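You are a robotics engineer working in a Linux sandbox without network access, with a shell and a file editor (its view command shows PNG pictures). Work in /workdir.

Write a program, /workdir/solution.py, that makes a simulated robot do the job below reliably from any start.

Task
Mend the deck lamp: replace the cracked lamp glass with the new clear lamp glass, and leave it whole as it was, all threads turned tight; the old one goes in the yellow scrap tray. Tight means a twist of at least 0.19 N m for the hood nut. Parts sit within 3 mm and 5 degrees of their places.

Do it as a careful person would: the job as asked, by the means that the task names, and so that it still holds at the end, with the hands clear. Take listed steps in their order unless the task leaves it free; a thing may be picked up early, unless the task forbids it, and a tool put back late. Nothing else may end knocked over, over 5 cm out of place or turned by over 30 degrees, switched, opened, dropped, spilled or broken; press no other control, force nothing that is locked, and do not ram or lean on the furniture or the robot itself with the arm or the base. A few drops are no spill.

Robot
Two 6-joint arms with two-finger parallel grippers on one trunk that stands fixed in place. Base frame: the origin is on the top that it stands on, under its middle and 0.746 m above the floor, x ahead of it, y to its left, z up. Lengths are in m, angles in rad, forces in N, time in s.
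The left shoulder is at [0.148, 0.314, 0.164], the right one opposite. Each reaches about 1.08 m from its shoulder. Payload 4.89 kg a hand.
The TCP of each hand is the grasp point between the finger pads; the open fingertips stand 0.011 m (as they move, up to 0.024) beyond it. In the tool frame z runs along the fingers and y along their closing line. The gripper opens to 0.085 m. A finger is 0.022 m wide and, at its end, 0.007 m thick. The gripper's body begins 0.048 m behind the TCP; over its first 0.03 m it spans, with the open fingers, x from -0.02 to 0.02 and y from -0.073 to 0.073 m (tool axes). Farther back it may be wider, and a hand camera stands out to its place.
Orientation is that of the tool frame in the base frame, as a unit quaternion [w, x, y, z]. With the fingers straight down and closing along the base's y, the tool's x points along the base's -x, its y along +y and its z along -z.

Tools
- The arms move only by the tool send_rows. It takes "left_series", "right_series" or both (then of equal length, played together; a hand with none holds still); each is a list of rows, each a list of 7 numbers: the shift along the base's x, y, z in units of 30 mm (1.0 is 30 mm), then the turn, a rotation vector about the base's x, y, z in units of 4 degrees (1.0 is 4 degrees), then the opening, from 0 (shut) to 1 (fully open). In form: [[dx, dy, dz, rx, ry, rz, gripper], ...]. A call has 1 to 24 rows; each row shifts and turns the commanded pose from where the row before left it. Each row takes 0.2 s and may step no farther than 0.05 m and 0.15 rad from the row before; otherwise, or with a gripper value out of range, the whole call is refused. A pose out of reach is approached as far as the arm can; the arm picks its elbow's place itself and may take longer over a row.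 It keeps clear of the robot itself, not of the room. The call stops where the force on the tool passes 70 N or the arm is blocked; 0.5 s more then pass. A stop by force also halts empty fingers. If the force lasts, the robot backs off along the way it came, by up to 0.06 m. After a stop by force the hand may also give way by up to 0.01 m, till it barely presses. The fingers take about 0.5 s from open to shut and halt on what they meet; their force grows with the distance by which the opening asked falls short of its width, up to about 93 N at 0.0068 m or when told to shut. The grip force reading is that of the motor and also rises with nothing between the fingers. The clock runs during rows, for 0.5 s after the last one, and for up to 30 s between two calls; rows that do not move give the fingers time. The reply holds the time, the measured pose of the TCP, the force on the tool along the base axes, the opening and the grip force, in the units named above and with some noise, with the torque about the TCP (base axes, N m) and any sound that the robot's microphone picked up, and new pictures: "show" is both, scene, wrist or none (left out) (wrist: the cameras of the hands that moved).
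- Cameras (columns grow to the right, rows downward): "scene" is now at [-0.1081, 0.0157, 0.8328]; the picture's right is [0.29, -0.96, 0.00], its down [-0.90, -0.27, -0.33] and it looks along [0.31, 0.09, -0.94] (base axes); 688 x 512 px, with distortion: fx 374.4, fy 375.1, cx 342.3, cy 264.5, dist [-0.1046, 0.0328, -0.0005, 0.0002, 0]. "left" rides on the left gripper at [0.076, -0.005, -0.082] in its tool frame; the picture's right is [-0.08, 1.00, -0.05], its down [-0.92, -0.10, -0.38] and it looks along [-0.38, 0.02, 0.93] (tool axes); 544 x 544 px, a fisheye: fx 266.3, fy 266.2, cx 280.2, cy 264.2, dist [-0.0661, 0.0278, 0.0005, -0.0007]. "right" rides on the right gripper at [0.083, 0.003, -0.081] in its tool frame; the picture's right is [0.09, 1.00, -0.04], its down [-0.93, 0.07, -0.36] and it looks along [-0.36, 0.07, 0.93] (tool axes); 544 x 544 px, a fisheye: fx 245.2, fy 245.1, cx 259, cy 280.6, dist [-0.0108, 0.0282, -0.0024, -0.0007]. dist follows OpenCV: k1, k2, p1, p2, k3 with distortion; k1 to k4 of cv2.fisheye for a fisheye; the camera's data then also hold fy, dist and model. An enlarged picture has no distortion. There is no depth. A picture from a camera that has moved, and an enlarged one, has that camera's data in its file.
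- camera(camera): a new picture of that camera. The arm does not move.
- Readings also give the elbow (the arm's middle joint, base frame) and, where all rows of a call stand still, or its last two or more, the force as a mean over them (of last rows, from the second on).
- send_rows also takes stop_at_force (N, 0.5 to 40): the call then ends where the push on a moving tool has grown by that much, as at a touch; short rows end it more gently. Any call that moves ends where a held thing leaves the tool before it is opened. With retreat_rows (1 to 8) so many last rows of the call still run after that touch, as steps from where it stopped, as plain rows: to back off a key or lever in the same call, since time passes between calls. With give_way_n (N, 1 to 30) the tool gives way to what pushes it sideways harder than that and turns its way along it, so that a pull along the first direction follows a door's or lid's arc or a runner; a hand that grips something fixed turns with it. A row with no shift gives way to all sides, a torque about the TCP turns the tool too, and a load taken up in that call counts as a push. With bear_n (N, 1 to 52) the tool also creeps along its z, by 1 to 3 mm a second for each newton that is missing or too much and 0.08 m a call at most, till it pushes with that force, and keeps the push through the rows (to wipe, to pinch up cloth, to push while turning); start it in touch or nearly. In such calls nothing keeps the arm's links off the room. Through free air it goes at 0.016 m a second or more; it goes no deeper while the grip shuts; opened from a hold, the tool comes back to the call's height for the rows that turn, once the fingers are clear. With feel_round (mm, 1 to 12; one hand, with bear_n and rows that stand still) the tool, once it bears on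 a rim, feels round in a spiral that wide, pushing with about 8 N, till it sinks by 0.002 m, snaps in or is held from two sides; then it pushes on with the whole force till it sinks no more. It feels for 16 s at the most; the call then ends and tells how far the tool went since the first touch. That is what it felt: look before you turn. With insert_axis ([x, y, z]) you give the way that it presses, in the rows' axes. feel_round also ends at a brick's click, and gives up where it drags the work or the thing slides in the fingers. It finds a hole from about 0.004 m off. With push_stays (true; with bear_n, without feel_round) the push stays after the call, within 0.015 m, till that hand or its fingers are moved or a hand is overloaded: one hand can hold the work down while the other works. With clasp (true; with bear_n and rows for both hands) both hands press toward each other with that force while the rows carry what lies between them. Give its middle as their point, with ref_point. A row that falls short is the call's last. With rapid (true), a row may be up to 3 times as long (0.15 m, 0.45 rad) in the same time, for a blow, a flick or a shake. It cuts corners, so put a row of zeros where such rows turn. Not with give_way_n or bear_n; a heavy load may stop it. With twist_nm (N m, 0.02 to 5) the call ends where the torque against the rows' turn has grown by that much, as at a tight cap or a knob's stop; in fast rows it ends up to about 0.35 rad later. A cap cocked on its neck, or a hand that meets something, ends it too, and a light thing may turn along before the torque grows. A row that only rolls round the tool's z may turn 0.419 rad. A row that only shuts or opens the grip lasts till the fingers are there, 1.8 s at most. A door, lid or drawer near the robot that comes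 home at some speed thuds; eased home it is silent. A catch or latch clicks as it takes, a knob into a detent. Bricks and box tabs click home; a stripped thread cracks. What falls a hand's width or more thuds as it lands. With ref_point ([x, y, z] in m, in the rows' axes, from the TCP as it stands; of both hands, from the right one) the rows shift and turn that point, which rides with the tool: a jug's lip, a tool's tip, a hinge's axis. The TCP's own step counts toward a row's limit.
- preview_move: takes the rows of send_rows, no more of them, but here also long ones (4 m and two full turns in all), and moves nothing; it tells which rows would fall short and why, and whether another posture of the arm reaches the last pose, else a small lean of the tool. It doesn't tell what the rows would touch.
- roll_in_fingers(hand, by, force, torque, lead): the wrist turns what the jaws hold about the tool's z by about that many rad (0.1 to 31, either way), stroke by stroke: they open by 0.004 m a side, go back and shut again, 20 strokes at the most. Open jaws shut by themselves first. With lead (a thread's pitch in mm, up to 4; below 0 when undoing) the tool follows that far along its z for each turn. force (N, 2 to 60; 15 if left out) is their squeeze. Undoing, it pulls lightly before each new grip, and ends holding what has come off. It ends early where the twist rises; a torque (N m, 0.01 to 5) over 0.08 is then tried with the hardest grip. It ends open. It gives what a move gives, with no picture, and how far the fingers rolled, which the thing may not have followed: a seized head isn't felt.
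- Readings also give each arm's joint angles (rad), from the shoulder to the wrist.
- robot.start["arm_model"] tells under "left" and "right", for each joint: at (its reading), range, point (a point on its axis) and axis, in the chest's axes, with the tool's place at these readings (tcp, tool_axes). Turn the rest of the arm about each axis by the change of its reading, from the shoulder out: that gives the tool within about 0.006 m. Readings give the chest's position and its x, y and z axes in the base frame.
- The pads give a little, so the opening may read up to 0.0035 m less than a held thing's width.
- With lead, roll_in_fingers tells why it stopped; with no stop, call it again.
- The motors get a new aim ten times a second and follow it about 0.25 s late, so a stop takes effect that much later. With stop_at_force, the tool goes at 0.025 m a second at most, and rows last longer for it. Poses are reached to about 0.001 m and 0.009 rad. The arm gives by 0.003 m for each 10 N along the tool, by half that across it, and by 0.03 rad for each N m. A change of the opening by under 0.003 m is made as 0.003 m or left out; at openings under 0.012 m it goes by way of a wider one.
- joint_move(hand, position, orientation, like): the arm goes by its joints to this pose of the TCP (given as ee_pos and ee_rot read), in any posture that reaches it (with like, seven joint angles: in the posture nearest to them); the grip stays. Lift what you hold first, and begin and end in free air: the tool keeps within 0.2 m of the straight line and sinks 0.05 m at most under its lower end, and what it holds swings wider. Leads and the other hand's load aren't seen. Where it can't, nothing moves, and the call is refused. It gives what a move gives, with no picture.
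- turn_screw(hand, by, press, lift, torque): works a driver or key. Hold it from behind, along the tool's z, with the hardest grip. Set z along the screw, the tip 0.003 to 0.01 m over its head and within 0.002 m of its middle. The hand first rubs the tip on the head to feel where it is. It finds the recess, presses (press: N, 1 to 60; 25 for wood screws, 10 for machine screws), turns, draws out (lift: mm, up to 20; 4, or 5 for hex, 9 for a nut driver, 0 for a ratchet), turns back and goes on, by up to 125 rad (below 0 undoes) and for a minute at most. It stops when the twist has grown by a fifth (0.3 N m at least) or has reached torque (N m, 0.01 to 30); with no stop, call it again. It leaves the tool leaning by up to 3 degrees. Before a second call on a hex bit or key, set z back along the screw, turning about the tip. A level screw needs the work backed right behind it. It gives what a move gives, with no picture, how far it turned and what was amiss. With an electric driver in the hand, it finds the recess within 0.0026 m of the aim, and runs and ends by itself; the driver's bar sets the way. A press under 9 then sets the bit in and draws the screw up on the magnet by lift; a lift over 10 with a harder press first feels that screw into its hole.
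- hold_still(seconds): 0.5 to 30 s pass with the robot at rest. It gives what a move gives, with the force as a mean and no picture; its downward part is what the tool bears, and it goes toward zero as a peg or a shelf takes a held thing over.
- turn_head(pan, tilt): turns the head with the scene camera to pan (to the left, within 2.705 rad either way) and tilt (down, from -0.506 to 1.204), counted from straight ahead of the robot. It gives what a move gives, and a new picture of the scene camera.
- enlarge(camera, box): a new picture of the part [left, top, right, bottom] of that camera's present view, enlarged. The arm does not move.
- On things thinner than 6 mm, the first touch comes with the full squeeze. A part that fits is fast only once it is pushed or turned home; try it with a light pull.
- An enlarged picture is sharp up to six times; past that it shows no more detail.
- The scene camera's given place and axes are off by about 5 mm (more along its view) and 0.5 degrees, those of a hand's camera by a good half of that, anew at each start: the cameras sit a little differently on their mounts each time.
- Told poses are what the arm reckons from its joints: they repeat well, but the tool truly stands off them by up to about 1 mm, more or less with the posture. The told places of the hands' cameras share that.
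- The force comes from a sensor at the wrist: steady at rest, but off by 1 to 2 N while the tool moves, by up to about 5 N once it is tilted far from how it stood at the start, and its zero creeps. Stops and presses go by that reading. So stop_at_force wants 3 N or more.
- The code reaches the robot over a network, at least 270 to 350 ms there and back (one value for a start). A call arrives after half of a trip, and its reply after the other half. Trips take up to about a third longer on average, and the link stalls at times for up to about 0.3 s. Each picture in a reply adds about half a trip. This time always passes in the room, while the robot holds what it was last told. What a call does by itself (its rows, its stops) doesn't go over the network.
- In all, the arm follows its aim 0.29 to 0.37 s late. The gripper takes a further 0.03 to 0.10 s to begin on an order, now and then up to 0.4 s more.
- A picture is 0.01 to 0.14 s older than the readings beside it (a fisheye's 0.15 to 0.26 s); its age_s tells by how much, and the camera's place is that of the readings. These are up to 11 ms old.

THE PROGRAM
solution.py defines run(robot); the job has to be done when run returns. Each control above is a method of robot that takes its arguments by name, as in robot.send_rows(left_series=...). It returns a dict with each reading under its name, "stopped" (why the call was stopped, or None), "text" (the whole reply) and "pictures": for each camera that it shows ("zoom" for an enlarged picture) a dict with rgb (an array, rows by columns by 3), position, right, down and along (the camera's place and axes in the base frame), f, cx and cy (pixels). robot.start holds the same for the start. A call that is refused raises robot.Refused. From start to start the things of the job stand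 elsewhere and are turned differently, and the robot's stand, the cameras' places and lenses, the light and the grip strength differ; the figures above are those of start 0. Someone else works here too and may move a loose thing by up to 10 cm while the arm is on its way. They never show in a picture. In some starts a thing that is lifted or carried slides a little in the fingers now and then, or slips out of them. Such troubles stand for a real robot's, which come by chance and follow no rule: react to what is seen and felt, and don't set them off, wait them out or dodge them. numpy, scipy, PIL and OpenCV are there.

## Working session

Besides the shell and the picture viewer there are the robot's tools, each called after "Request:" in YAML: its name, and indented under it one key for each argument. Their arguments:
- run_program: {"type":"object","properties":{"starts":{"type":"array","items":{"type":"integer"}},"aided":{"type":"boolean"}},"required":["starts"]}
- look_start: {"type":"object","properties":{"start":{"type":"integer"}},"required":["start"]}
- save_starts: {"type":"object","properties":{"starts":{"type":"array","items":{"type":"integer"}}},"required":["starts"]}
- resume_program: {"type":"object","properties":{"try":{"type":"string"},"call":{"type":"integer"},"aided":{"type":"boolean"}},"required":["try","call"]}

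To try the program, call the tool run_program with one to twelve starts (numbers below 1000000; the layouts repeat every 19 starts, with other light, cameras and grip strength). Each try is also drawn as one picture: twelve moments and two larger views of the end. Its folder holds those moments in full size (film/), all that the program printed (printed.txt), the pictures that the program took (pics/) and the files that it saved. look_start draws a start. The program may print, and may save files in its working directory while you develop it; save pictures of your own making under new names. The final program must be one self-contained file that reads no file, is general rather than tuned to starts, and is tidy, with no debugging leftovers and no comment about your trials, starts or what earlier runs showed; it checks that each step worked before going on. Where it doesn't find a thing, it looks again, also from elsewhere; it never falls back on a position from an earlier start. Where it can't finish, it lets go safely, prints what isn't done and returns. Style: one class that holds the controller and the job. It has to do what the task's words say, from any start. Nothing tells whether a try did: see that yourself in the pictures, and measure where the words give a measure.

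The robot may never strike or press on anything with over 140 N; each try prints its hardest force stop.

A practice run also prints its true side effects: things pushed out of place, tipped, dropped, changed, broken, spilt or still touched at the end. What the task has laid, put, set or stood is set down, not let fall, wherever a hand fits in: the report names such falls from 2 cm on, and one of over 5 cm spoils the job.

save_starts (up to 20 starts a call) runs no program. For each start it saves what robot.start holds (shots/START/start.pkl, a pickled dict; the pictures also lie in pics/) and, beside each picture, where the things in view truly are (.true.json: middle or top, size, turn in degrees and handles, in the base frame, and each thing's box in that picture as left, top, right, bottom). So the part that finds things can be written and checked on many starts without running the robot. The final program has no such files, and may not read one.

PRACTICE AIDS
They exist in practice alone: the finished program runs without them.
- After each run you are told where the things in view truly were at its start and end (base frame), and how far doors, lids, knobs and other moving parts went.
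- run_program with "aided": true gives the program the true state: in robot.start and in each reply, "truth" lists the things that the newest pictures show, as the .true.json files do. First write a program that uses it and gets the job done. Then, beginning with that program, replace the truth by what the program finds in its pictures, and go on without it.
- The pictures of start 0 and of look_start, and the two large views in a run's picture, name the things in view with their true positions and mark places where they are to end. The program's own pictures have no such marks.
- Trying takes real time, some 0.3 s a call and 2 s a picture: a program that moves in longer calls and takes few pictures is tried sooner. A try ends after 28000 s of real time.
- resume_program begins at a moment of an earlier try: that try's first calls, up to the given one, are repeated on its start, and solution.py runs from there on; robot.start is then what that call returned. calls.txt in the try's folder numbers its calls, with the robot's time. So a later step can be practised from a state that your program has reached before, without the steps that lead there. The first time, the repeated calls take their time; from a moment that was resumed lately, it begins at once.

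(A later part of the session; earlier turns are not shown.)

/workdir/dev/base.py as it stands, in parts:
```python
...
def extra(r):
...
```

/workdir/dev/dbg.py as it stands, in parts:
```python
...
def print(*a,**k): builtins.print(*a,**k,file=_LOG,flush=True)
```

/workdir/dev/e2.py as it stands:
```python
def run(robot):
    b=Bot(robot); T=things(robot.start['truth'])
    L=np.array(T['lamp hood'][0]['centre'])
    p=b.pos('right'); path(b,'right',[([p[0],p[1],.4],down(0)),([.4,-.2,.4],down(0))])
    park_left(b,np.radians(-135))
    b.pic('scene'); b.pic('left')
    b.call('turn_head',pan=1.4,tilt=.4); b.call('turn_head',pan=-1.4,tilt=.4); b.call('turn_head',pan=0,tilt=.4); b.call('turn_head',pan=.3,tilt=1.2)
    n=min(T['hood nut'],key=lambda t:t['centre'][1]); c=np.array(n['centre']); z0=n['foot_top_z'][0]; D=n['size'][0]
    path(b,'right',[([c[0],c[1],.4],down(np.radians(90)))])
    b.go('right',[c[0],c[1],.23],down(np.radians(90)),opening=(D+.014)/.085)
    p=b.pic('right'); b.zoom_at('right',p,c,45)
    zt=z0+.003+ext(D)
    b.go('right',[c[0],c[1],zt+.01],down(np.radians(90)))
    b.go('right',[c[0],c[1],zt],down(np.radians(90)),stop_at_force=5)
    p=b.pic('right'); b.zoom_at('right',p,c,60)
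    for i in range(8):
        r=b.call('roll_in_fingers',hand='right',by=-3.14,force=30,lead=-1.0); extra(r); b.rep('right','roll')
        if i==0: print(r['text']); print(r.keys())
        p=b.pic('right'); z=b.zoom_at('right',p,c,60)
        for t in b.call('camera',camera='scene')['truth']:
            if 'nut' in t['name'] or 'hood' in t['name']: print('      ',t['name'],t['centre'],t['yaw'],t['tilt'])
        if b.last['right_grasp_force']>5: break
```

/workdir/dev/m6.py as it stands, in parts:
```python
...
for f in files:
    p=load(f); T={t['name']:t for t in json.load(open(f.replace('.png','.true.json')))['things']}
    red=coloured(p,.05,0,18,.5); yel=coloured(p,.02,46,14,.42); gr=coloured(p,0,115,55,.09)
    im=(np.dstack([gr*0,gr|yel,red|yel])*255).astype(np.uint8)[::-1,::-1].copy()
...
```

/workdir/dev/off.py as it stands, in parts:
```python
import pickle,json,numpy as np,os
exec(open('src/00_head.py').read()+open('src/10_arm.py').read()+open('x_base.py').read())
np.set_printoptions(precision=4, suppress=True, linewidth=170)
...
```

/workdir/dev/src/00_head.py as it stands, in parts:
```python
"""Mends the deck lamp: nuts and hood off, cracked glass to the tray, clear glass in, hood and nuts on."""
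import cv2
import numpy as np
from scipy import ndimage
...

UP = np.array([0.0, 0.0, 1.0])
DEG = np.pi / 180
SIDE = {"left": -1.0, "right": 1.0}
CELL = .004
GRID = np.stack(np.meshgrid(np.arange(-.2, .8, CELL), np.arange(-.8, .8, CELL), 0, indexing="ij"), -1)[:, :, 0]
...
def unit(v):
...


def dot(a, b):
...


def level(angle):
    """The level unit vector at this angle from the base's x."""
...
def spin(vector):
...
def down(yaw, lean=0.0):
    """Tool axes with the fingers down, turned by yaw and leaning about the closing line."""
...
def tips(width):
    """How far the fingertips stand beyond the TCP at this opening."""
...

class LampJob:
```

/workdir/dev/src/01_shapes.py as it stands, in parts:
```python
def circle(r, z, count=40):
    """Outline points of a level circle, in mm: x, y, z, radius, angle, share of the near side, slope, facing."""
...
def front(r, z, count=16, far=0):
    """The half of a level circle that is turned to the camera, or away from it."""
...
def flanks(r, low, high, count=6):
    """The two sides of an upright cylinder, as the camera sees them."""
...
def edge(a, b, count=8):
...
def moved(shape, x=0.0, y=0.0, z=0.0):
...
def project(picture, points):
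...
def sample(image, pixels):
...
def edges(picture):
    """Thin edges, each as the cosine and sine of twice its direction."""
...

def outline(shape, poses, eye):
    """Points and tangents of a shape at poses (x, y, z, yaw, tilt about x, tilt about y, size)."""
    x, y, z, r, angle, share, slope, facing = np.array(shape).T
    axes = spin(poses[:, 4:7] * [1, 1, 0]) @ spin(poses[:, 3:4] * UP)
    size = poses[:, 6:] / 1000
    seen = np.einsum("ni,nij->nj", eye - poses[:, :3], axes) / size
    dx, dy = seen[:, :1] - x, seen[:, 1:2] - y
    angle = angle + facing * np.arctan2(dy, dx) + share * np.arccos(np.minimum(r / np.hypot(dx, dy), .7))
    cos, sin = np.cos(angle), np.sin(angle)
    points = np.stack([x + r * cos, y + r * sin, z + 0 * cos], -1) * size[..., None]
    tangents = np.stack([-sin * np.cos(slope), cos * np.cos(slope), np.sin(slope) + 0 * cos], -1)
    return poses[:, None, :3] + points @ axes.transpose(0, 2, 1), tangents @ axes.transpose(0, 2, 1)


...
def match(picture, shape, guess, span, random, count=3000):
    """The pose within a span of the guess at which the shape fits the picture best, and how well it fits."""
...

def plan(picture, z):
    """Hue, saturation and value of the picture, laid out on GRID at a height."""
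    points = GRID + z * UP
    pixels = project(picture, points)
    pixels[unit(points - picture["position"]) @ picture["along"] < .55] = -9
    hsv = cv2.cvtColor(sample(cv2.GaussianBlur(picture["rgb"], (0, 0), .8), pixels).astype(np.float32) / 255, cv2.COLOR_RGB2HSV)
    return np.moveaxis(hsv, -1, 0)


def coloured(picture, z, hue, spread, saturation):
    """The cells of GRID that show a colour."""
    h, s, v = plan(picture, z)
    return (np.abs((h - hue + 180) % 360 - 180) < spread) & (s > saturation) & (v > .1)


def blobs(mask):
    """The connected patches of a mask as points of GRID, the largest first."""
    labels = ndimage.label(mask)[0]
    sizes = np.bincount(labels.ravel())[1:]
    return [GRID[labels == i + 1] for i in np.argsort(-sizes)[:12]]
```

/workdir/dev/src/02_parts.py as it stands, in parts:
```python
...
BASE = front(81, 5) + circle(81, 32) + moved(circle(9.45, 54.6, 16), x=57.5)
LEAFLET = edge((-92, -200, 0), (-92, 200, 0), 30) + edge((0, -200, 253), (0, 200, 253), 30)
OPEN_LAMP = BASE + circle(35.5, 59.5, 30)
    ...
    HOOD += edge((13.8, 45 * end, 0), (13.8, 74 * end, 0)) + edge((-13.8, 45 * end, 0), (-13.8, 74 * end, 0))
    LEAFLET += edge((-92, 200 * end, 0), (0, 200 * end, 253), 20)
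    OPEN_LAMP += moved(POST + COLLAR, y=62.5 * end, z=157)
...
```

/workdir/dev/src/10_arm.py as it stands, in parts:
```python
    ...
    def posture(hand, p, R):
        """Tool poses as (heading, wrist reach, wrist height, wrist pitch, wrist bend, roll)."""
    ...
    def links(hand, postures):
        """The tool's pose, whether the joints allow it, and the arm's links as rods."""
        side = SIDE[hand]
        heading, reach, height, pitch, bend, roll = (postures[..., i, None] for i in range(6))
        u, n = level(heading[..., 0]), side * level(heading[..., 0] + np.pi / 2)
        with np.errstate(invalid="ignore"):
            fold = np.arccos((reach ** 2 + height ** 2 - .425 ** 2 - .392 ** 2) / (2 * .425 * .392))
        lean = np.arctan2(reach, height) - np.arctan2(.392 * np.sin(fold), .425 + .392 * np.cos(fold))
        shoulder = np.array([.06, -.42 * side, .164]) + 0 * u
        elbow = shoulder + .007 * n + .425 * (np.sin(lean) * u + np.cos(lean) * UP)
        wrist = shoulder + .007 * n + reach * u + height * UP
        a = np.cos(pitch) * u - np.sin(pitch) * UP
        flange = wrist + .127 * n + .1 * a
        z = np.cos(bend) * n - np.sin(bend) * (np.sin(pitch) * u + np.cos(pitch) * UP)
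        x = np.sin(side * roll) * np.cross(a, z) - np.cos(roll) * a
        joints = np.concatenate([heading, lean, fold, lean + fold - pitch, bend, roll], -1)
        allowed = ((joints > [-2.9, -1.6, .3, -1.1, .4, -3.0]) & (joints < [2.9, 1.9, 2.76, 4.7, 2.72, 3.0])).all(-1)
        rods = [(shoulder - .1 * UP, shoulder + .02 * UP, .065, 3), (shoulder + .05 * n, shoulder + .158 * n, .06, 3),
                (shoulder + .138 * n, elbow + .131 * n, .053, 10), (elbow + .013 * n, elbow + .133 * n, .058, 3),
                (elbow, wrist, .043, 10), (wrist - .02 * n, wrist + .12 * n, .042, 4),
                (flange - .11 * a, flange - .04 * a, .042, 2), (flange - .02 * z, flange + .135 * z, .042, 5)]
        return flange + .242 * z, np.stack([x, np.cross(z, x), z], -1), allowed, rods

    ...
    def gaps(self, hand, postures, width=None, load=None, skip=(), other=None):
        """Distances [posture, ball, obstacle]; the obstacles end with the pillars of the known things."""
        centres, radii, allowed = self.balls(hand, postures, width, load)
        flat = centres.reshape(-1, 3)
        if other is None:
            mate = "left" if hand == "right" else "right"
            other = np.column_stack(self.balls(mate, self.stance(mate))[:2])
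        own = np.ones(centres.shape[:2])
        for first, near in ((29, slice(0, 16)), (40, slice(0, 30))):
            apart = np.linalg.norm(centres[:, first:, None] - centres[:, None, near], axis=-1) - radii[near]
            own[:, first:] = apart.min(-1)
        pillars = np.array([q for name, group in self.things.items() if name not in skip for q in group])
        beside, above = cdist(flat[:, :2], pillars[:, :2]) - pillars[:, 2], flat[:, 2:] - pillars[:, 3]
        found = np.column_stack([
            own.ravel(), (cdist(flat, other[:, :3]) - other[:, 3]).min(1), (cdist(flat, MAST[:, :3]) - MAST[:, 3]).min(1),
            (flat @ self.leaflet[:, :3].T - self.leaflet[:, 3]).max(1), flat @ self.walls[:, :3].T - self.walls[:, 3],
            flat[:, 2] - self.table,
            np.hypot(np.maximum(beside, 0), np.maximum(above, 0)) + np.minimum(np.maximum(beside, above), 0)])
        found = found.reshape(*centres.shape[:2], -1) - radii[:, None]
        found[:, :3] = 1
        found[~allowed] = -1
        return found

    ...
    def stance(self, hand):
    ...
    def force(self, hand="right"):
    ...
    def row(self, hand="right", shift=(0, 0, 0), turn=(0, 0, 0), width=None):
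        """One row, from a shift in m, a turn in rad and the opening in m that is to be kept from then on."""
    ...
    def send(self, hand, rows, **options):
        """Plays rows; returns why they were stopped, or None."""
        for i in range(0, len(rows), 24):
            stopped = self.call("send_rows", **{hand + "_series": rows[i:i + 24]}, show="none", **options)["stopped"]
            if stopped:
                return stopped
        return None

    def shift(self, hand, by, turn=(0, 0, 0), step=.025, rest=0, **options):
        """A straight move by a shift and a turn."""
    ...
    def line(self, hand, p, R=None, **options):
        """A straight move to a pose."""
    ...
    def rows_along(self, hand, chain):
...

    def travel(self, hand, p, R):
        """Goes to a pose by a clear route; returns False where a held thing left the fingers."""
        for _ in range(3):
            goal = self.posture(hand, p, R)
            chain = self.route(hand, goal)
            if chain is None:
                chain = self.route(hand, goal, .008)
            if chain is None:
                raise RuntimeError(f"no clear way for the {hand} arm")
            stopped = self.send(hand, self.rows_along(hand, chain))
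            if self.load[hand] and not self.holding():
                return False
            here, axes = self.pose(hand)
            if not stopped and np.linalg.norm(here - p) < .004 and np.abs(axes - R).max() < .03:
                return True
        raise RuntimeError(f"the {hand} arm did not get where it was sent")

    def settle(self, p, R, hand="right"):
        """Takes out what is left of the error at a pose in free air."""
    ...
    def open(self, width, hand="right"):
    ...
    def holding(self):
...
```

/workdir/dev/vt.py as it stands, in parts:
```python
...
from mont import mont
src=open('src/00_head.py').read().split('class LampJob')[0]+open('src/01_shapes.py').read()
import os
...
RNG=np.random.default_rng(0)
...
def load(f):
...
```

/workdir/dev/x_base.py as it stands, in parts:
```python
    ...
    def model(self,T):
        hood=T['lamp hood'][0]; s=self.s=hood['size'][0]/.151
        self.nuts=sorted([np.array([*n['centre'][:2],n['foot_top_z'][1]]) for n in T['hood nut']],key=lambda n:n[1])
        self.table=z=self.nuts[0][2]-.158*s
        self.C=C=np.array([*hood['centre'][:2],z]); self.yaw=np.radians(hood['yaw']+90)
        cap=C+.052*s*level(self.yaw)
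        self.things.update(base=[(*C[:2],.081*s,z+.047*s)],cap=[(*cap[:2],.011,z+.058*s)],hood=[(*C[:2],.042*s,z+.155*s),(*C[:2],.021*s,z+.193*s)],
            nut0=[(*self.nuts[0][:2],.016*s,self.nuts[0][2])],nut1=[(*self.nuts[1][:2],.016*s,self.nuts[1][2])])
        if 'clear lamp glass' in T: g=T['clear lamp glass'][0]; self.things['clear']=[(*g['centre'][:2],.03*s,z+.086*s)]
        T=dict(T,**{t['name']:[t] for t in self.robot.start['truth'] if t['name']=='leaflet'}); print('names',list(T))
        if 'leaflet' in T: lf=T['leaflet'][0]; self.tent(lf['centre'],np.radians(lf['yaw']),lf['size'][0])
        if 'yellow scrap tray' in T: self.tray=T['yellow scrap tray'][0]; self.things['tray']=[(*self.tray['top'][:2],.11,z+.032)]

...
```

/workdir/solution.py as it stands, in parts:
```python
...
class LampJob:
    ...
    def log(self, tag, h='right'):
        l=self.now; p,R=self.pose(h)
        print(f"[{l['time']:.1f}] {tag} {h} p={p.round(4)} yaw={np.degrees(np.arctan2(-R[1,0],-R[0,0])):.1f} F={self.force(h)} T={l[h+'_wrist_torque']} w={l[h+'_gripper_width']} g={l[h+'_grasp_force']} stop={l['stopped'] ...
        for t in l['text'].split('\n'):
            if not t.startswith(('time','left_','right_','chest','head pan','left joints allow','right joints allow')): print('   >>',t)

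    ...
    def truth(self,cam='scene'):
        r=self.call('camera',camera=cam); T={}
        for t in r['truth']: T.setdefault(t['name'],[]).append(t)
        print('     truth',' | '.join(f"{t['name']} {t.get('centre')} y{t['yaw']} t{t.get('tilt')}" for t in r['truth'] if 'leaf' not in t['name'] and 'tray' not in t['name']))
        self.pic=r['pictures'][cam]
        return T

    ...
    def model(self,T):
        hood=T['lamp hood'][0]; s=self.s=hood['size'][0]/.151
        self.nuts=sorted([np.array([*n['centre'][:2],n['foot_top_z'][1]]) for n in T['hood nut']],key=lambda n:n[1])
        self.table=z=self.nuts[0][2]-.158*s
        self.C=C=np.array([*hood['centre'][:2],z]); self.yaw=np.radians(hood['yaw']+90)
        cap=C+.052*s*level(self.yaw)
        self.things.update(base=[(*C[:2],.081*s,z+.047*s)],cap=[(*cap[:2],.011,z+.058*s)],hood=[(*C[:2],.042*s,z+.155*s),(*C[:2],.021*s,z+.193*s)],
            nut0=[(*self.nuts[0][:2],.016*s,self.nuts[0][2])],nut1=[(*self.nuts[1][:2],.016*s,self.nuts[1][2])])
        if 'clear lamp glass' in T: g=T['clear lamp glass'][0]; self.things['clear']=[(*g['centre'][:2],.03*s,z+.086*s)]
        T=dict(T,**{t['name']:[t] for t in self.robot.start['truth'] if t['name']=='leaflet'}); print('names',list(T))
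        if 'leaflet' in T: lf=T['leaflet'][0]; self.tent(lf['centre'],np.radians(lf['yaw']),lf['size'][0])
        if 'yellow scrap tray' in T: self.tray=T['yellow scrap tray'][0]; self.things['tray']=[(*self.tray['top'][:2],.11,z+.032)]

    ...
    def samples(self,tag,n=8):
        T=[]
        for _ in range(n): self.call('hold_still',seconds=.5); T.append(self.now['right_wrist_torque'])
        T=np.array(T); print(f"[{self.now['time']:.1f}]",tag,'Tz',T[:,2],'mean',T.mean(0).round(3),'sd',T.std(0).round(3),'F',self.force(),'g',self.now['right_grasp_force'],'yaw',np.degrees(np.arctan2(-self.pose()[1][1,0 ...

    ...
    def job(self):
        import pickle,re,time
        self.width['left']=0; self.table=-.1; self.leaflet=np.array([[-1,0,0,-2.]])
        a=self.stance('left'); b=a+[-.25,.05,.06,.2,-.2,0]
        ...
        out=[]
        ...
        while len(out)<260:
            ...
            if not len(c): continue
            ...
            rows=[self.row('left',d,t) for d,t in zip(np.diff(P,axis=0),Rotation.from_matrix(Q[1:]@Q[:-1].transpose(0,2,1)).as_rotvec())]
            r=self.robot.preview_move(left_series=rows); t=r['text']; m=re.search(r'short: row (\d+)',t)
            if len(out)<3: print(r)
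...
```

View /workdir/v/a.png

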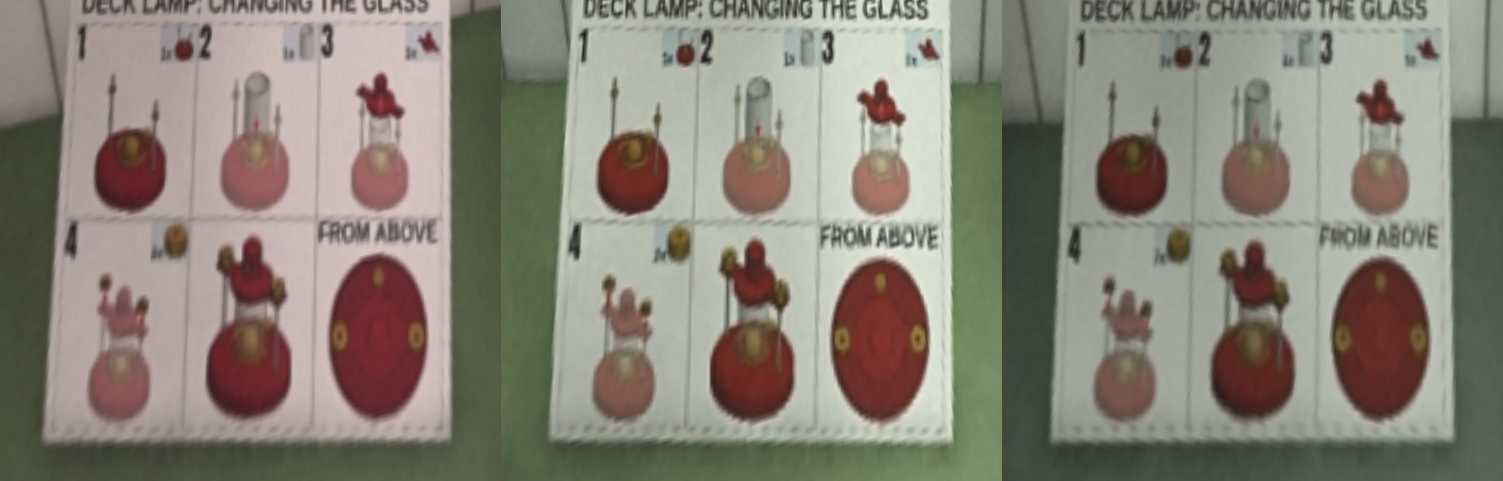

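```bash
cd /workdir/dev && cat > m7.py <<'E'
from m2 import *
it=[]
for k in (10,17,3,5,11,4):
    f=f'/workdir/shots/{k}/pics/000_scene.png'; p=load(f); T={t['name']:t for t in json.load(open(f.replace('.png','.true.json')))['things']}; l=T['leaflet']
    g=[*l['centre'][:2],l['foot_top_z'][0],(l['yaw']+90)*DEG,0,0,l['size'][0]/.4]
    def L(xt): return edge((-92,-200,0),(-92,200,0),30)+edge((xt,-200,253),(xt,200,253),30)+sum([edge((-92,200*e,0),(xt,200*e,253),20) for e in (-1,1)],[])
    print(k,[(xt,round(float(match(p,L(xt),g,[.015,.015,.006,.02,0,0,0],RNG)[1]),2)) for xt in range(30,70,5)])
E
python3 m7.py
```

```text
10 [(30, 0.59), (35, 0.57), (40, 0.66), (45, 0.7), (50, 0.76), (55, 0.71), (60, 0.62), (65, 0.52)]
17 [(30, 0.66), (35, 0.7), (40, 0.74), (45, 0.8), (50, 0.79), (55, 0.71), (60, 0.59), (65, 0.57)]
3 [(30, 0.64), (35, 0.67), (40, 0.74), (45, 0.8), (50, 0.78), (55, 0.71), (60, 0.59), (65, 0.55)]
5 [(30, 0.6), (35, 0.69), (40, 0.68), (45, 0.78), (50, 0.78), (55, 0.64), (60, 0.56), (65, 0.54)]
11 [(30, 0.63), (35, 0.69), (40, 0.68), (45, 0.78), (50, 0.8), (55, 0.67), (60, 0.61), (65, 0.57)]
4 [(30, 0.57), (35, 0.61), (40, 0.67), (45, 0.73), (50, 0.78), (55, 0.74), (60, 0.64), (65, 0.55)]
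```

```bash
cd /workdir/dev && sed -i 's/edge((0, -200, 253), (0, 200, 253), 30)/edge((48, -200, 253), (48, 200, 253), 20)/; s/(0, 200 \* end, 253), 20)/(48, 200 * end, 253), 25)/' src/02_parts.py && python3 - <<'E'
s=open('src/01_shapes.py').read()
a=s.index("def plan("); b=s.index("def blobs")
s=s[:a]+'''def coloured(picture, z, hue, spread, saturation):
    """The cells of GRID, at a height, that show a colour once the picture is balanced on the green top."""
    points = GRID + z * UP
    pixels = project(picture, points)
    pixels[unit(points - picture["position"]) @ picture["along"] < .55] = -9
    rgb = sample(cv2.GaussianBlur(picture["rgb"].astype(np.float32), (0, 0), .8), pixels)
    lit = rgb[(rgb.min(-1) > 35) & (np.linalg.norm(GRID - [.25, 0, 0], axis=-1) < .45)]
    greenness = lit[:, 1] / lit[:, [0, 2]].max(1)
    top = np.median(lit[greenness >= np.percentile(greenness, 70)], axis=0)
    h, s, v = np.moveaxis(cv2.cvtColor(rgb / top * np.float32([.4, .49, .38]), cv2.COLOR_RGB2HSV), -1, 0)
    return (np.abs((h - hue + 180) % 360 - 180) < spread) & (s > saturation) & (v > .1)


'''+s[b:]
open('src/01_shapes.py','w').write(s)
E
sed -i 's/0,115,55,.09/0,110,45,.12/; s/46,14,.42/44,14,.42/' m6.py; python3 m6.py
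```

```text
0 [0.3621 0.2545 0.0797 0.9901] 0.53 ([0.356, 0.245], 0.087, 0.985) 0.5
1 [ 0.5118  0.2042 -0.161   1.0942] 0.8 ([0.491, 0.193], -0.175, 1.0725) 0.5
2 [ 0.434   0.0714 -0.1974  1.1359] 0.95 ([0.427, 0.07], -0.209, 1.1275) 0.5
3 [ 0.4762  0.1271 -0.0158  0.9949] 0.8 ([0.476, 0.133], -0.017, 0.99) 0.5
4 [ 0.4551  0.1498 -0.0059  0.9944] 0.8 ([0.444, 0.144], -0.017, 0.98) 0.5
5 [ 0.3767  0.0716 -0.1757  1.0344] 0.8 ([0.372, 0.068], -0.175, 1.0374999999999999) 0.5
6 [0.4313 0.1313 0.0099 1.0522] 0.75 ([0.433, 0.142], 0.017, 1.055) 0.5
7 [ 0.3461  0.1467 -0.0353  1.02  ] 0.85 None 0.5
8 [0.47   0.0888 0.0647 0.9856] 0.79 ([0.468, 0.081], 0.07, 0.9775) 0.5
10 [ 0.4397  0.0245 -0.2995  1.0448] 0.78 ([0.437, 0.025], -0.297, 1.0274999999999999) 0.5
11 [0.3815 0.0554 0.0463 1.0517] 0.81 ([0.386, 0.059], 0.052, 1.0625) 0.5
12 [ 0.4711  0.2045 -0.2872  0.9798] 0.71 ([0.47, 0.209], -0.297, 0.975) 0.5
13 [ 0.4442  0.1349 -0.0253  1.0839] 0.75 ([0.438, 0.133], -0.035, 1.0875) 0.5
14 [0.4329 0.1021 0.3188 0.9795] 0.75 ([0.425, 0.096], 0.314, 0.975) 0.5
15 [ 0.3829  0.1842 -0.1624  0.9845] 0.75 ([0.375, 0.19], -0.175, 0.9775) 0.5
16 [ 0.3942  0.2795 -0.1711  0.9892] 0.64 ([0.39, 0.279], -0.157, 1.0) 0.5
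17 [ 0.4561  0.1051 -0.0766  1.0273] 0.81 ([0.454, 0.099], -0.07, 1.0274999999999999) 0.5
18 [ 0.4414  0.0969 -0.0798  1.0032] 0.81 ([0.44, 0.1], -0.07, 1.005) 0.5
19 [0.3497 0.237  0.087  0.9777] 0.57 None 0.5
23 [0.4582 0.1443 0.0031 0.986 ] 0.71 ([0.444, 0.144], -0.017, 0.98) 0.5
32 [ 0.4283  0.1418 -0.028   1.0881] 0.71 ([0.438, 0.133], -0.035, 1.0875) 0.5
35 [ 0.3938  0.2887 -0.1648  1.013 ] 0.5 ([0.39, 0.279], -0.157, 1.0) 0.5
38 [0.3501 0.2441 0.0802 0.9821] 0.57 ([0.356, 0.245], 0.087, 0.985) 0.5
42 [ 0.4443  0.1457 -0.0082  0.9843] 0.81 ([0.444, 0.144], -0.017, 0.98) 0.5
```

View /workdir/v/a.png

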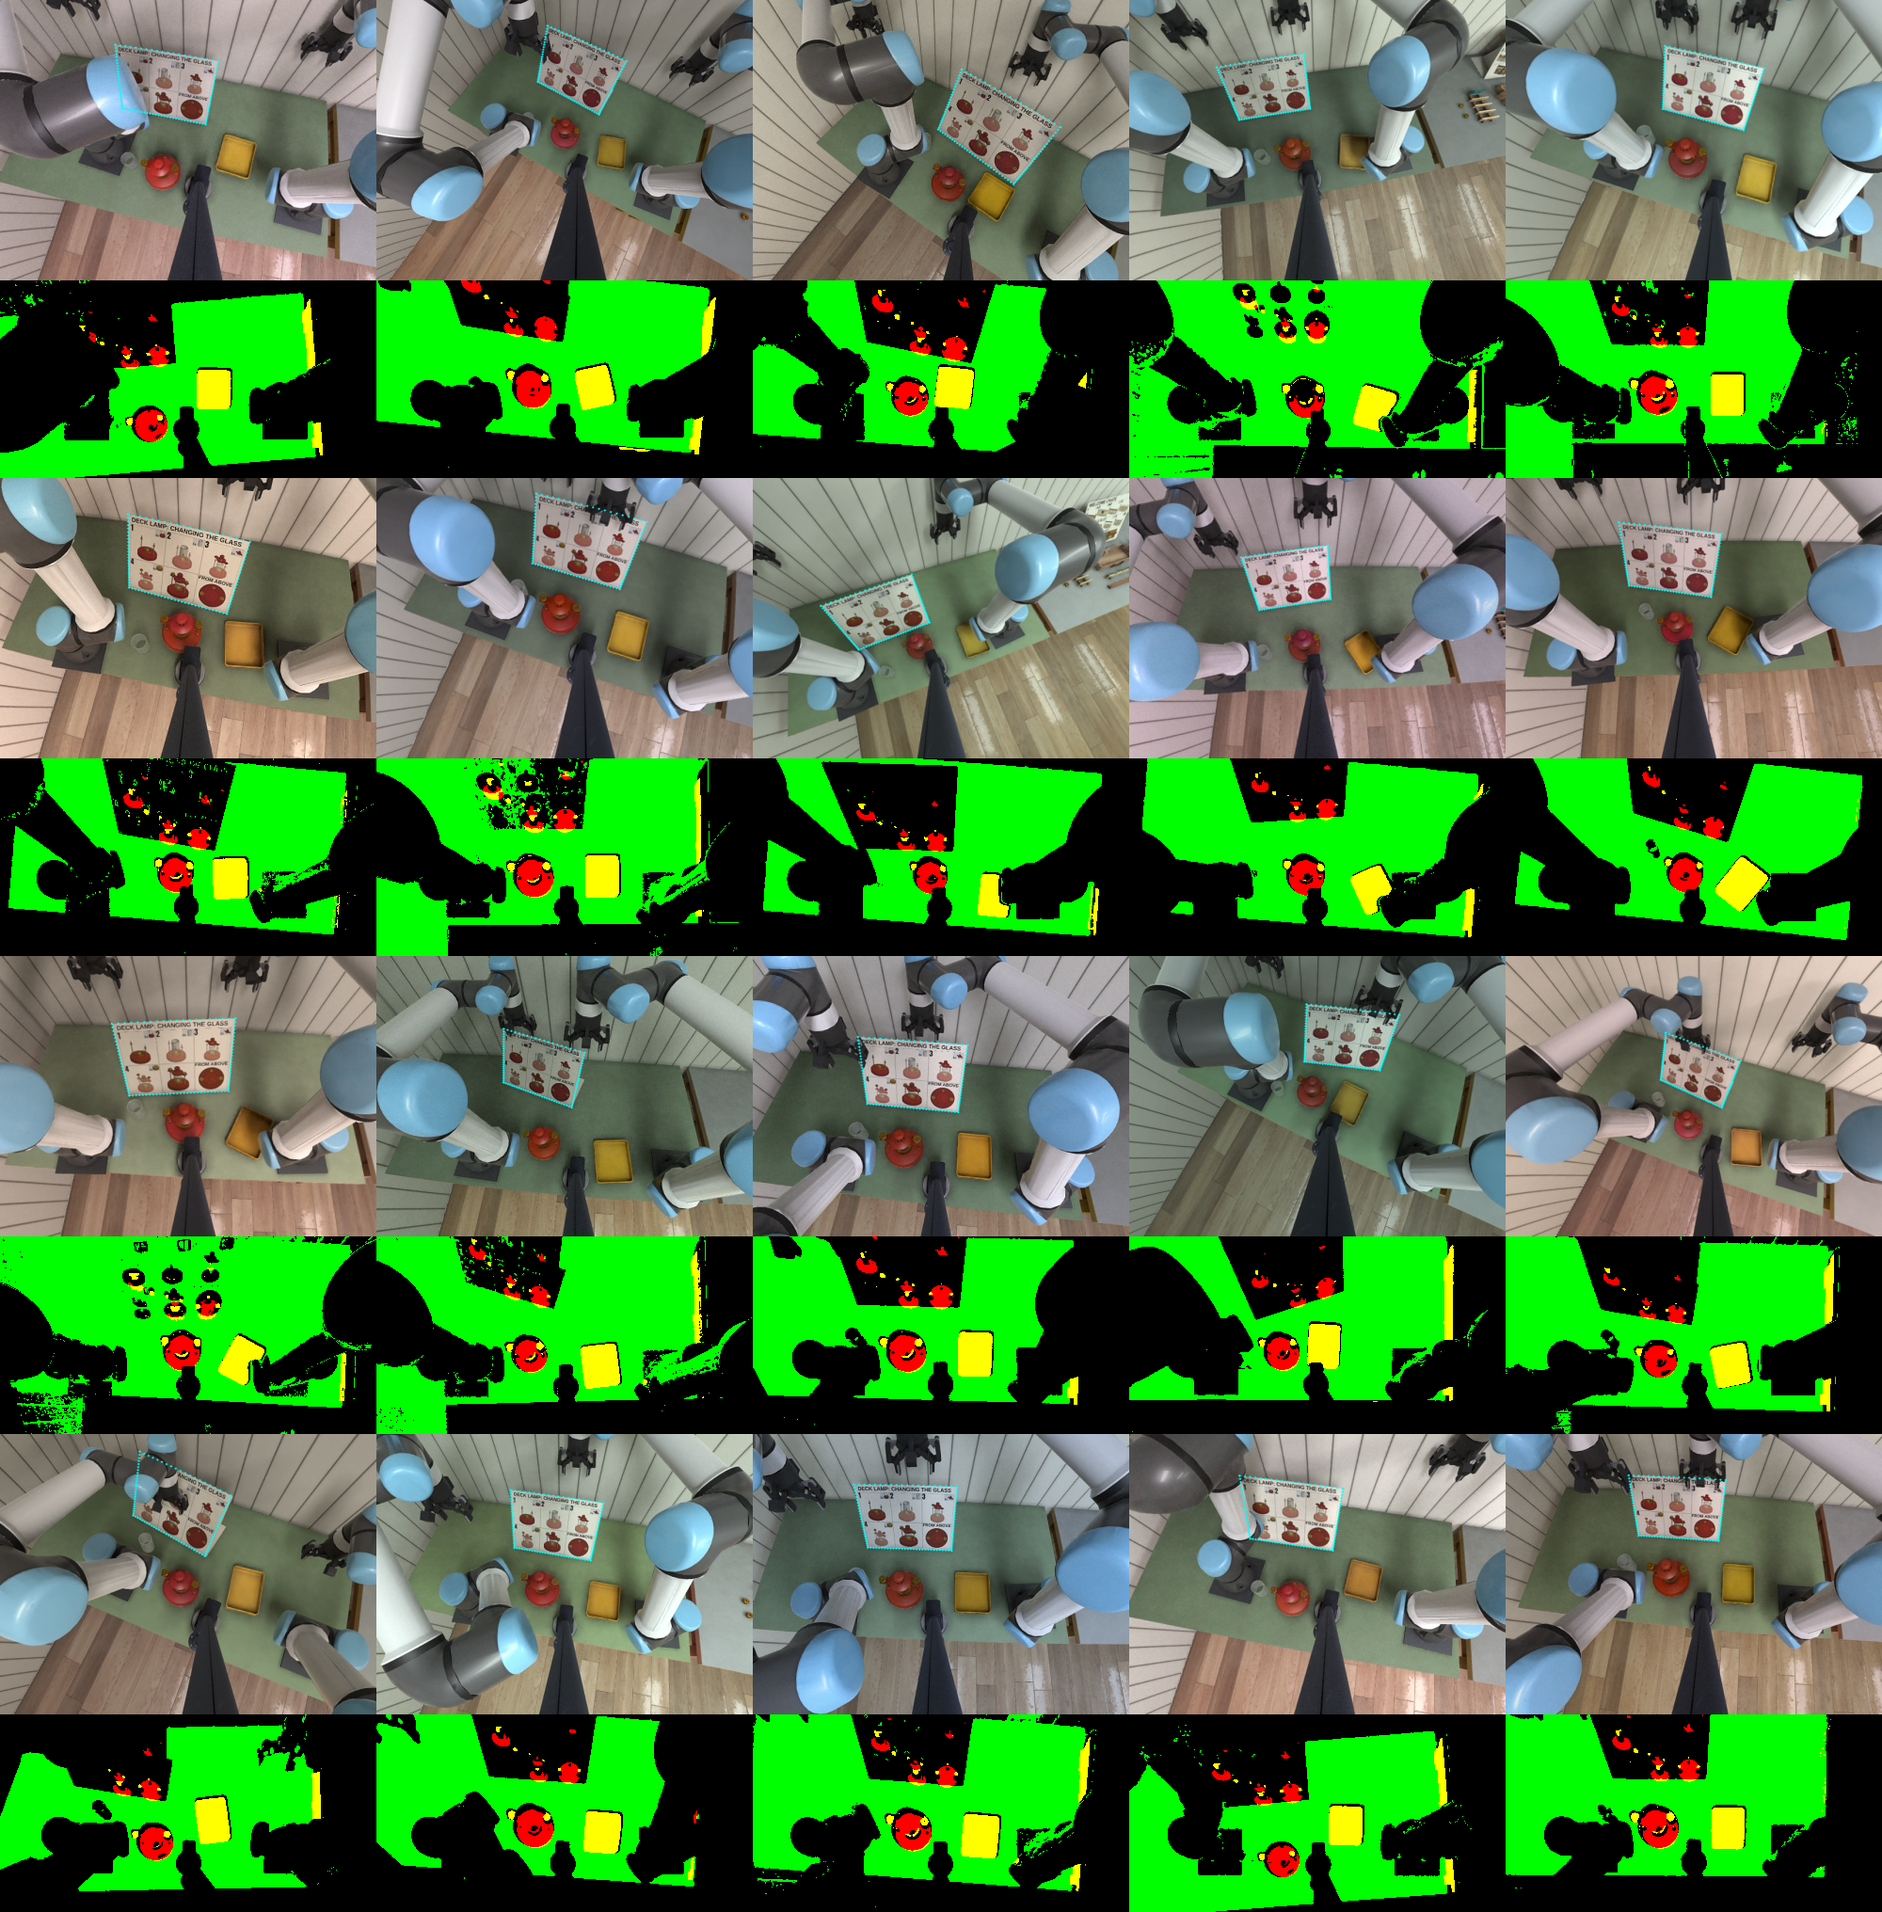

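```bash
cd /workdir/dev && python3 - <<'E'
s=open('src/01_shapes.py').read()
s=s.replace("axes = spin(poses[:, 4:7] * [1, 1, 0]) @ spin(poses[:, 3:4] * UP)","axes = frame(poses)")
s=s.replace("def outline(",'''def frame(pose):
    """The axes of a pose (x, y, z, yaw, tilt about x, tilt about y, size)."""
    return Rotation.from_euler("ZXY", pose[..., 3:6]).as_matrix()


def outline(''').replace("a shape at poses (x, y, z, yaw, tilt about x, tilt about y, size).","a shape at these poses, seen from an eye.")
open('src/01_shapes.py','w').write(s)
s=open('src/00_head.py').read().replace("class LampJob:\n","")
open('src/00_head.py','w').write(s)
s=open('src/10_arm.py').read()
s=s.replace("        rods = [(shoulder - .1","        allowed &= np.hypot(reach, np.maximum(height + .08, 0))[..., 0] > .167\n        rods = [(shoulder - .1")
s=s.replace("self.things.items()","self.things().items()")
open('src/10_arm.py','w').write(s)
E
cat > src/02_parts.py <<'E'
# Outlines and measures of the things in mm, at size 1. Nuts, posts and glasses count from their top,
# the hood from the top of its arms, the lamp and the leaflet from the table.
POST_Y, POST_Z, PITCH = 62.5, 157.0, .001
NUT = circle(13.2, 0) + front(14, -.85, 20) + front(14, -14.5) + circle(4.15, 0, 16) + front(3.63, -.52, 8, far=1)
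POST = circle(2.16, 0, 20) + front(3.25, -1.8, 8, far=1) + flanks(3.25, -12, -3)
COLLAR = circle(8, -21.2, 24) + front(8, -27, 8)
GLASS = circle(30.2, 0) + circle(26.9, 0) + flanks(30.2, -80, -10, 8) + front(30.2, -86)
HOOD = circle(42, 0, 36) + circle(11.8, 50.6, 20) + front(19.4, 43.3, 10)
TANK = front(81, 5) + circle(81, 32) + moved(circle(9.45, 54.6, 16), x=57.5)
OPEN_LAMP = TANK + circle(35.5, 59.5) + circle(32.4, 59.5, 20)
LEAFLET = edge((-92, -200, 0), (-92, 200, 0), 30) + edge((48, -200, 253), (48, 200, 253), 20)
for end in (-1, 1):
    HOOD += moved(circle(4.35, 0, 10), y=POST_Y * end) + edge((-12, 75.4 * end, 0), (12, 75.4 * end, 0))
    HOOD += edge((13.8, 45 * end, 0), (13.8, 74 * end, 0)) + edge((-13.8, 45 * end, 0), (-13.8, 74 * end, 0))
    LEAFLET += edge((-92, 200 * end, 0), (48, 200 * end, 253), 25)
    OPEN_LAMP += moved((POST + COLLAR)[::2], y=POST_Y * end, z=POST_Z)
HOODED_LAMP = TANK + moved(HOOD, z=143)
WHOLE_LAMP = HOODED_LAMP + moved(circle(13.6, 158, 24), y=POST_Y) + moved(circle(13.6, 158, 24), y=-POST_Y)

# seat: height on the lamp; foot: height on the table; width and depth: where the fingertips take it;
# free: the lift that frees it from the lamp; pillars (y, radius, top) and balls (y, z, radius): its bulk.
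KINDS = {
    "nut": dict(shape=NUT, seat=158, foot=15, top=0, width=28, depth=-11.5, free=16,
                pillars=[(0, 15, 0)], balls=[(0, -7, 15)]),
    "hood": dict(shape=HOOD, seat=143, foot=14, top=51, width=39, depth=24, free=23,
                 pillars=[(0, 42, 11), (0, 20, 51), (-60, 20, 0), (60, 20, 0)],
                 balls=[(0, 22, 42), (-60, 6, 20), (60, 6, 20)]),
    "glass": dict(shape=GLASS, seat=136, foot=86, top=0, width=60.4, depth=-28, free=14,
                  pillars=[(0, 31, 0)], balls=[(0, -22, 34), (0, -43, 34), (0, -62, 34)])}
NUTS = ("right nut", "left nut")


E
cat > src/05_init.py <<'E'
class LampJob:
    def __init__(self, robot):
        self.robot, self.now = robot, robot.start
        self.random = np.random.default_rng(0)
        self.width = {hand: self.now[hand + "_gripper_width"] for hand in SIDE}
        self.squeeze = {hand: 0.0 for hand in SIDE}
        self.load = {hand: [] for hand in SIDE}
        self.first_pose = self.pose()
        self.lenses = dict(robot.start["pictures"])
        self.mount = {"scene": np.zeros(6), "right": np.zeros(6)}
        self.table, self.size = 0.0, 1.0
        self.leaflet = np.array([[-1, 0, 0, -2.0]])
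        self.walls = np.array([[-1, 0, 0, -2.0]])
        self.posts = None           # the tips of the lamp's right and left post
        self.tray = None            # the tray's outline
        self.bare = None            # the cells of GRID that show the table
        self.fitted = {*NUTS, "hood", "cracked glass"}
        self.loose = {}             # poses of the parts that are not on the lamp
        self.held = None            # the part in the right hand: name, place and axes in the tool frame
        self.unloaded = None        # the left hand's force reading from before it pressed on the lamp

    # ---------------------------------------------------------------- what is where

    def measure(self, name, key):
        return np.array(KINDS[name.split()[-1]][key]) * self.size / 1000

    @staticmethod
    def shape(name):
        return KINDS[name.split()[-1]]["shape"]

    def lamp(self):
        dx, dy, _ = self.posts[1] - self.posts[0]
        return np.array([*self.posts.mean(0)[:2], self.table, np.arctan2(-dx, dy), 0, 0, self.size])

    def set_lamp(self, pose):
        self.posts = pose[:3] + np.array([(0, -POST_Y, POST_Z), (0, POST_Y, POST_Z)]) @ frame(pose).T * pose[6] / 1000

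    def seat(self, name):
        """The pose of a part when it is home on the lamp."""
        pose = self.lamp()
        pose[2] += self.measure(name, "seat")
        if name in NUTS:
            pose[:2] = self.posts[NUTS.index(name), :2]
        return pose

    def place(self, name):
        return self.seat(name) if name in self.fitted else self.loose[name]

    def pillars(self, name, pose):
        return [(*(pose[:3] + y * level(pose[3] + np.pi / 2))[:2], r, pose[2] + top)
                for y, r, top in self.measure(name, "pillars")]

    def things(self):
        """What stands on the table, as upright pillars (x, y, radius, top)."""
        things, s = {"mast": [(0, 0, .055, .03)]}, self.size
        if self.posts is not None:
            lamp = self.lamp()
            things["tank"] = [(*lamp[:2], .081 * s, self.table + .047 * s)]
            things["fittings"] = [(*(lamp[:3] + .0575 * s * level(lamp[3]))[:2], .01, self.table + .055 * s),
                                  (*lamp[:2], .018, self.table + .09 * s)]
            things["posts"] = [(x, y, .008, z) for x, y, z in self.posts]
            things.update({name: self.pillars(name, self.place(name)) for name in (*sorted(self.fitted), *self.loose)})
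        if self.tray is not None:
            centre, radius = cv2.minEnclosingCircle(self.tray)
            things["tray"] = [(*centre, radius, self.table + .033)]
        return things

E
cat > src/20_eye.py <<'E'

    # ---------------------------------------------------------------- seeing

    def corrected(self, picture, camera):
        """The picture with what is known of the error in its camera's mounting taken out."""
        axes = np.array([picture[key] for key in AXES])
        return dict(picture, position=picture["position"] + self.mount[camera][:3] @ axes,
                    **dict(zip(AXES, spin(self.mount[camera][3:]) @ axes)))

    def picture(self, camera):
        return self.corrected(self.call("camera", camera=camera)["pictures"][camera], camera)

    def lens(self, camera):
        """The data of a camera where it is now."""
        lens = self.corrected(self.lenses[camera], camera)
        if camera == "right":
            (p, R), (first_p, first_R) = self.pose(), self.first_pose
            lens["position"] = p + R @ first_R.T @ (lens["position"] - first_p)
            lens.update({key: R @ first_R.T @ lens[key] for key in AXES})
        return lens

    def find(self, shape, guess, span, camera="right", least=.42, count=3000, hidden=()):
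        """Enlarges the view around a guess; returns the shape's pose there, or None."""
        lens, span = self.lens(camera), np.pad(span, (0, 7 - len(span)))
        corners = guess + span * [(x, y, z, 0, 0, 0, 1) for x in (-1, 1) for y in (-1, 1) for z in (-1, 1)]
        whole = np.array(lens["rgb"].shape[1::-1])
        pixels = np.clip(project(lens, outline(shape, corners, lens["position"])[0]).reshape(-1, 2), 0, whole)
        half = np.clip(np.ptp(pixels, axis=0).max() / 2 + 3, whole[1] / 12, whole[1] / 3)
        middle = np.clip((pixels.min(0) + pixels.max(0)) / 2, half, whole - half)
        box = [int(v) for v in (*(middle - half), *(middle + half))]
        picture = self.corrected(self.call("enlarge", camera=camera, box=box)["pictures"]["zoom"], camera)
        for name in hidden:
            covered = project(picture, outline(self.shape(name), self.place(name)[None], picture["position"])[0][0])
            cv2.fillConvexPoly(edges(picture), cv2.convexHull(covered.astype(np.int32)), 0)
        pose, fit = match(picture, shape, guess, span, self.random, count)
        return pose if fit >= least else None

    def lamp_shape(self):
        return WHOLE_LAMP if self.fitted >= set(NUTS) else HOODED_LAMP if "hood" in self.fitted else OPEN_LAMP

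    def spot_lamp(self):
        """Finds the lamp among the red things that the scene camera shows; returns its rough pose."""
        for pan in (None, 0.0, .6, -.6):
            if pan is not None:
                self.lenses["scene"] = self.call("turn_head", pan=pan, tilt=1.2)["pictures"]["scene"]
            red = ndimage.binary_closing(coloured(self.picture("scene"), self.table + .05, 4, 20, .5), iterations=2)
            for patch in blobs(red)[:3]:
                guess = np.array([*patch.mean(0)[:2], self.table, 0, 0, 0, .94])
                pose = self.find(self.lamp_shape(), guess, [.025, .025, 0, np.pi / 2, 0, 0, .12], "scene", .35, 30000)
                if pose is not None:
                    return pose
        raise RuntimeError("the lamp is not to be seen")

    def spot_leaflet(self, picture):
        """Fences off the leaflet and all that lies behind it."""
        pose, fit = match(picture, LEAFLET, [.45, 0, self.table, 0, 0, 0, 1.05], [.2, .4, 0, .6, 0, 0, .13], self.random, 60000)
        if fit < .4:
            self.leaflet = np.array([[0, 0, 1, .3], [-1, 0, 0, -self.lamp()[0] - .16], [0, -1, 0, .25]])
            return
        normals = unit(np.array([(0, 1, 0), (0, -1, 0), (-253, 0, 140), (1, 0, 0), (0, 0, 1.0)]))
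        offsets = dot(normals, np.array([(0, 200, 0), (0, -200, 0), (-92, 0, 0), (92, 0, 0), (0, 0, 253)]))
        normals = normals @ frame(pose).T
        self.leaflet = np.column_stack([normals, normals @ pose[:3] + offsets * pose[6] / 1000 + .005])
        self.walls = np.array([[-1, 0, 0, -pose[0] - .11]])

    def spot_tray(self, picture):
        """Takes the tray's outline from a picture; returns whether it shows the tray."""
        yellow = ndimage.binary_opening(coloured(picture, self.table + .025, 44, 14, .42), iterations=3)
        for patch in blobs(yellow):
            hull = cv2.convexHull(patch[:, :2].astype(np.float32))
            sides = cv2.minAreaRect(hull * 1000)[1]
            if min(sides) > 80 and max(sides) < 240:
                self.tray = hull
                return True
        return False

    def scan(self, name, around, reach, camera="scene"):
        """Looks for a part that stands on the table within reach of a point; returns whether it is there."""
        guess = np.array([*around[:2], self.table + self.measure(name, "foot"), around[3], 0, 0, self.size])
        twins = [other for other in (*self.fitted, *self.loose) if other != name and self.shape(other) is self.shape(name)]
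        turn = np.pi / 2 if name == "hood" else 0
        rough = self.find(self.shape(name), guess, [reach, reach, 0, turn], camera, .2, 30000, twins)
        pose = None if rough is None else self.find(self.shape(name), rough, [.01, .01, 0, turn / 10], camera)
        if pose is not None:
            self.loose[name] = pose
        return pose is not None

    def search(self, name, around):
        """Looks for a part with the arms out of the way, then with the hand's camera from several sides."""
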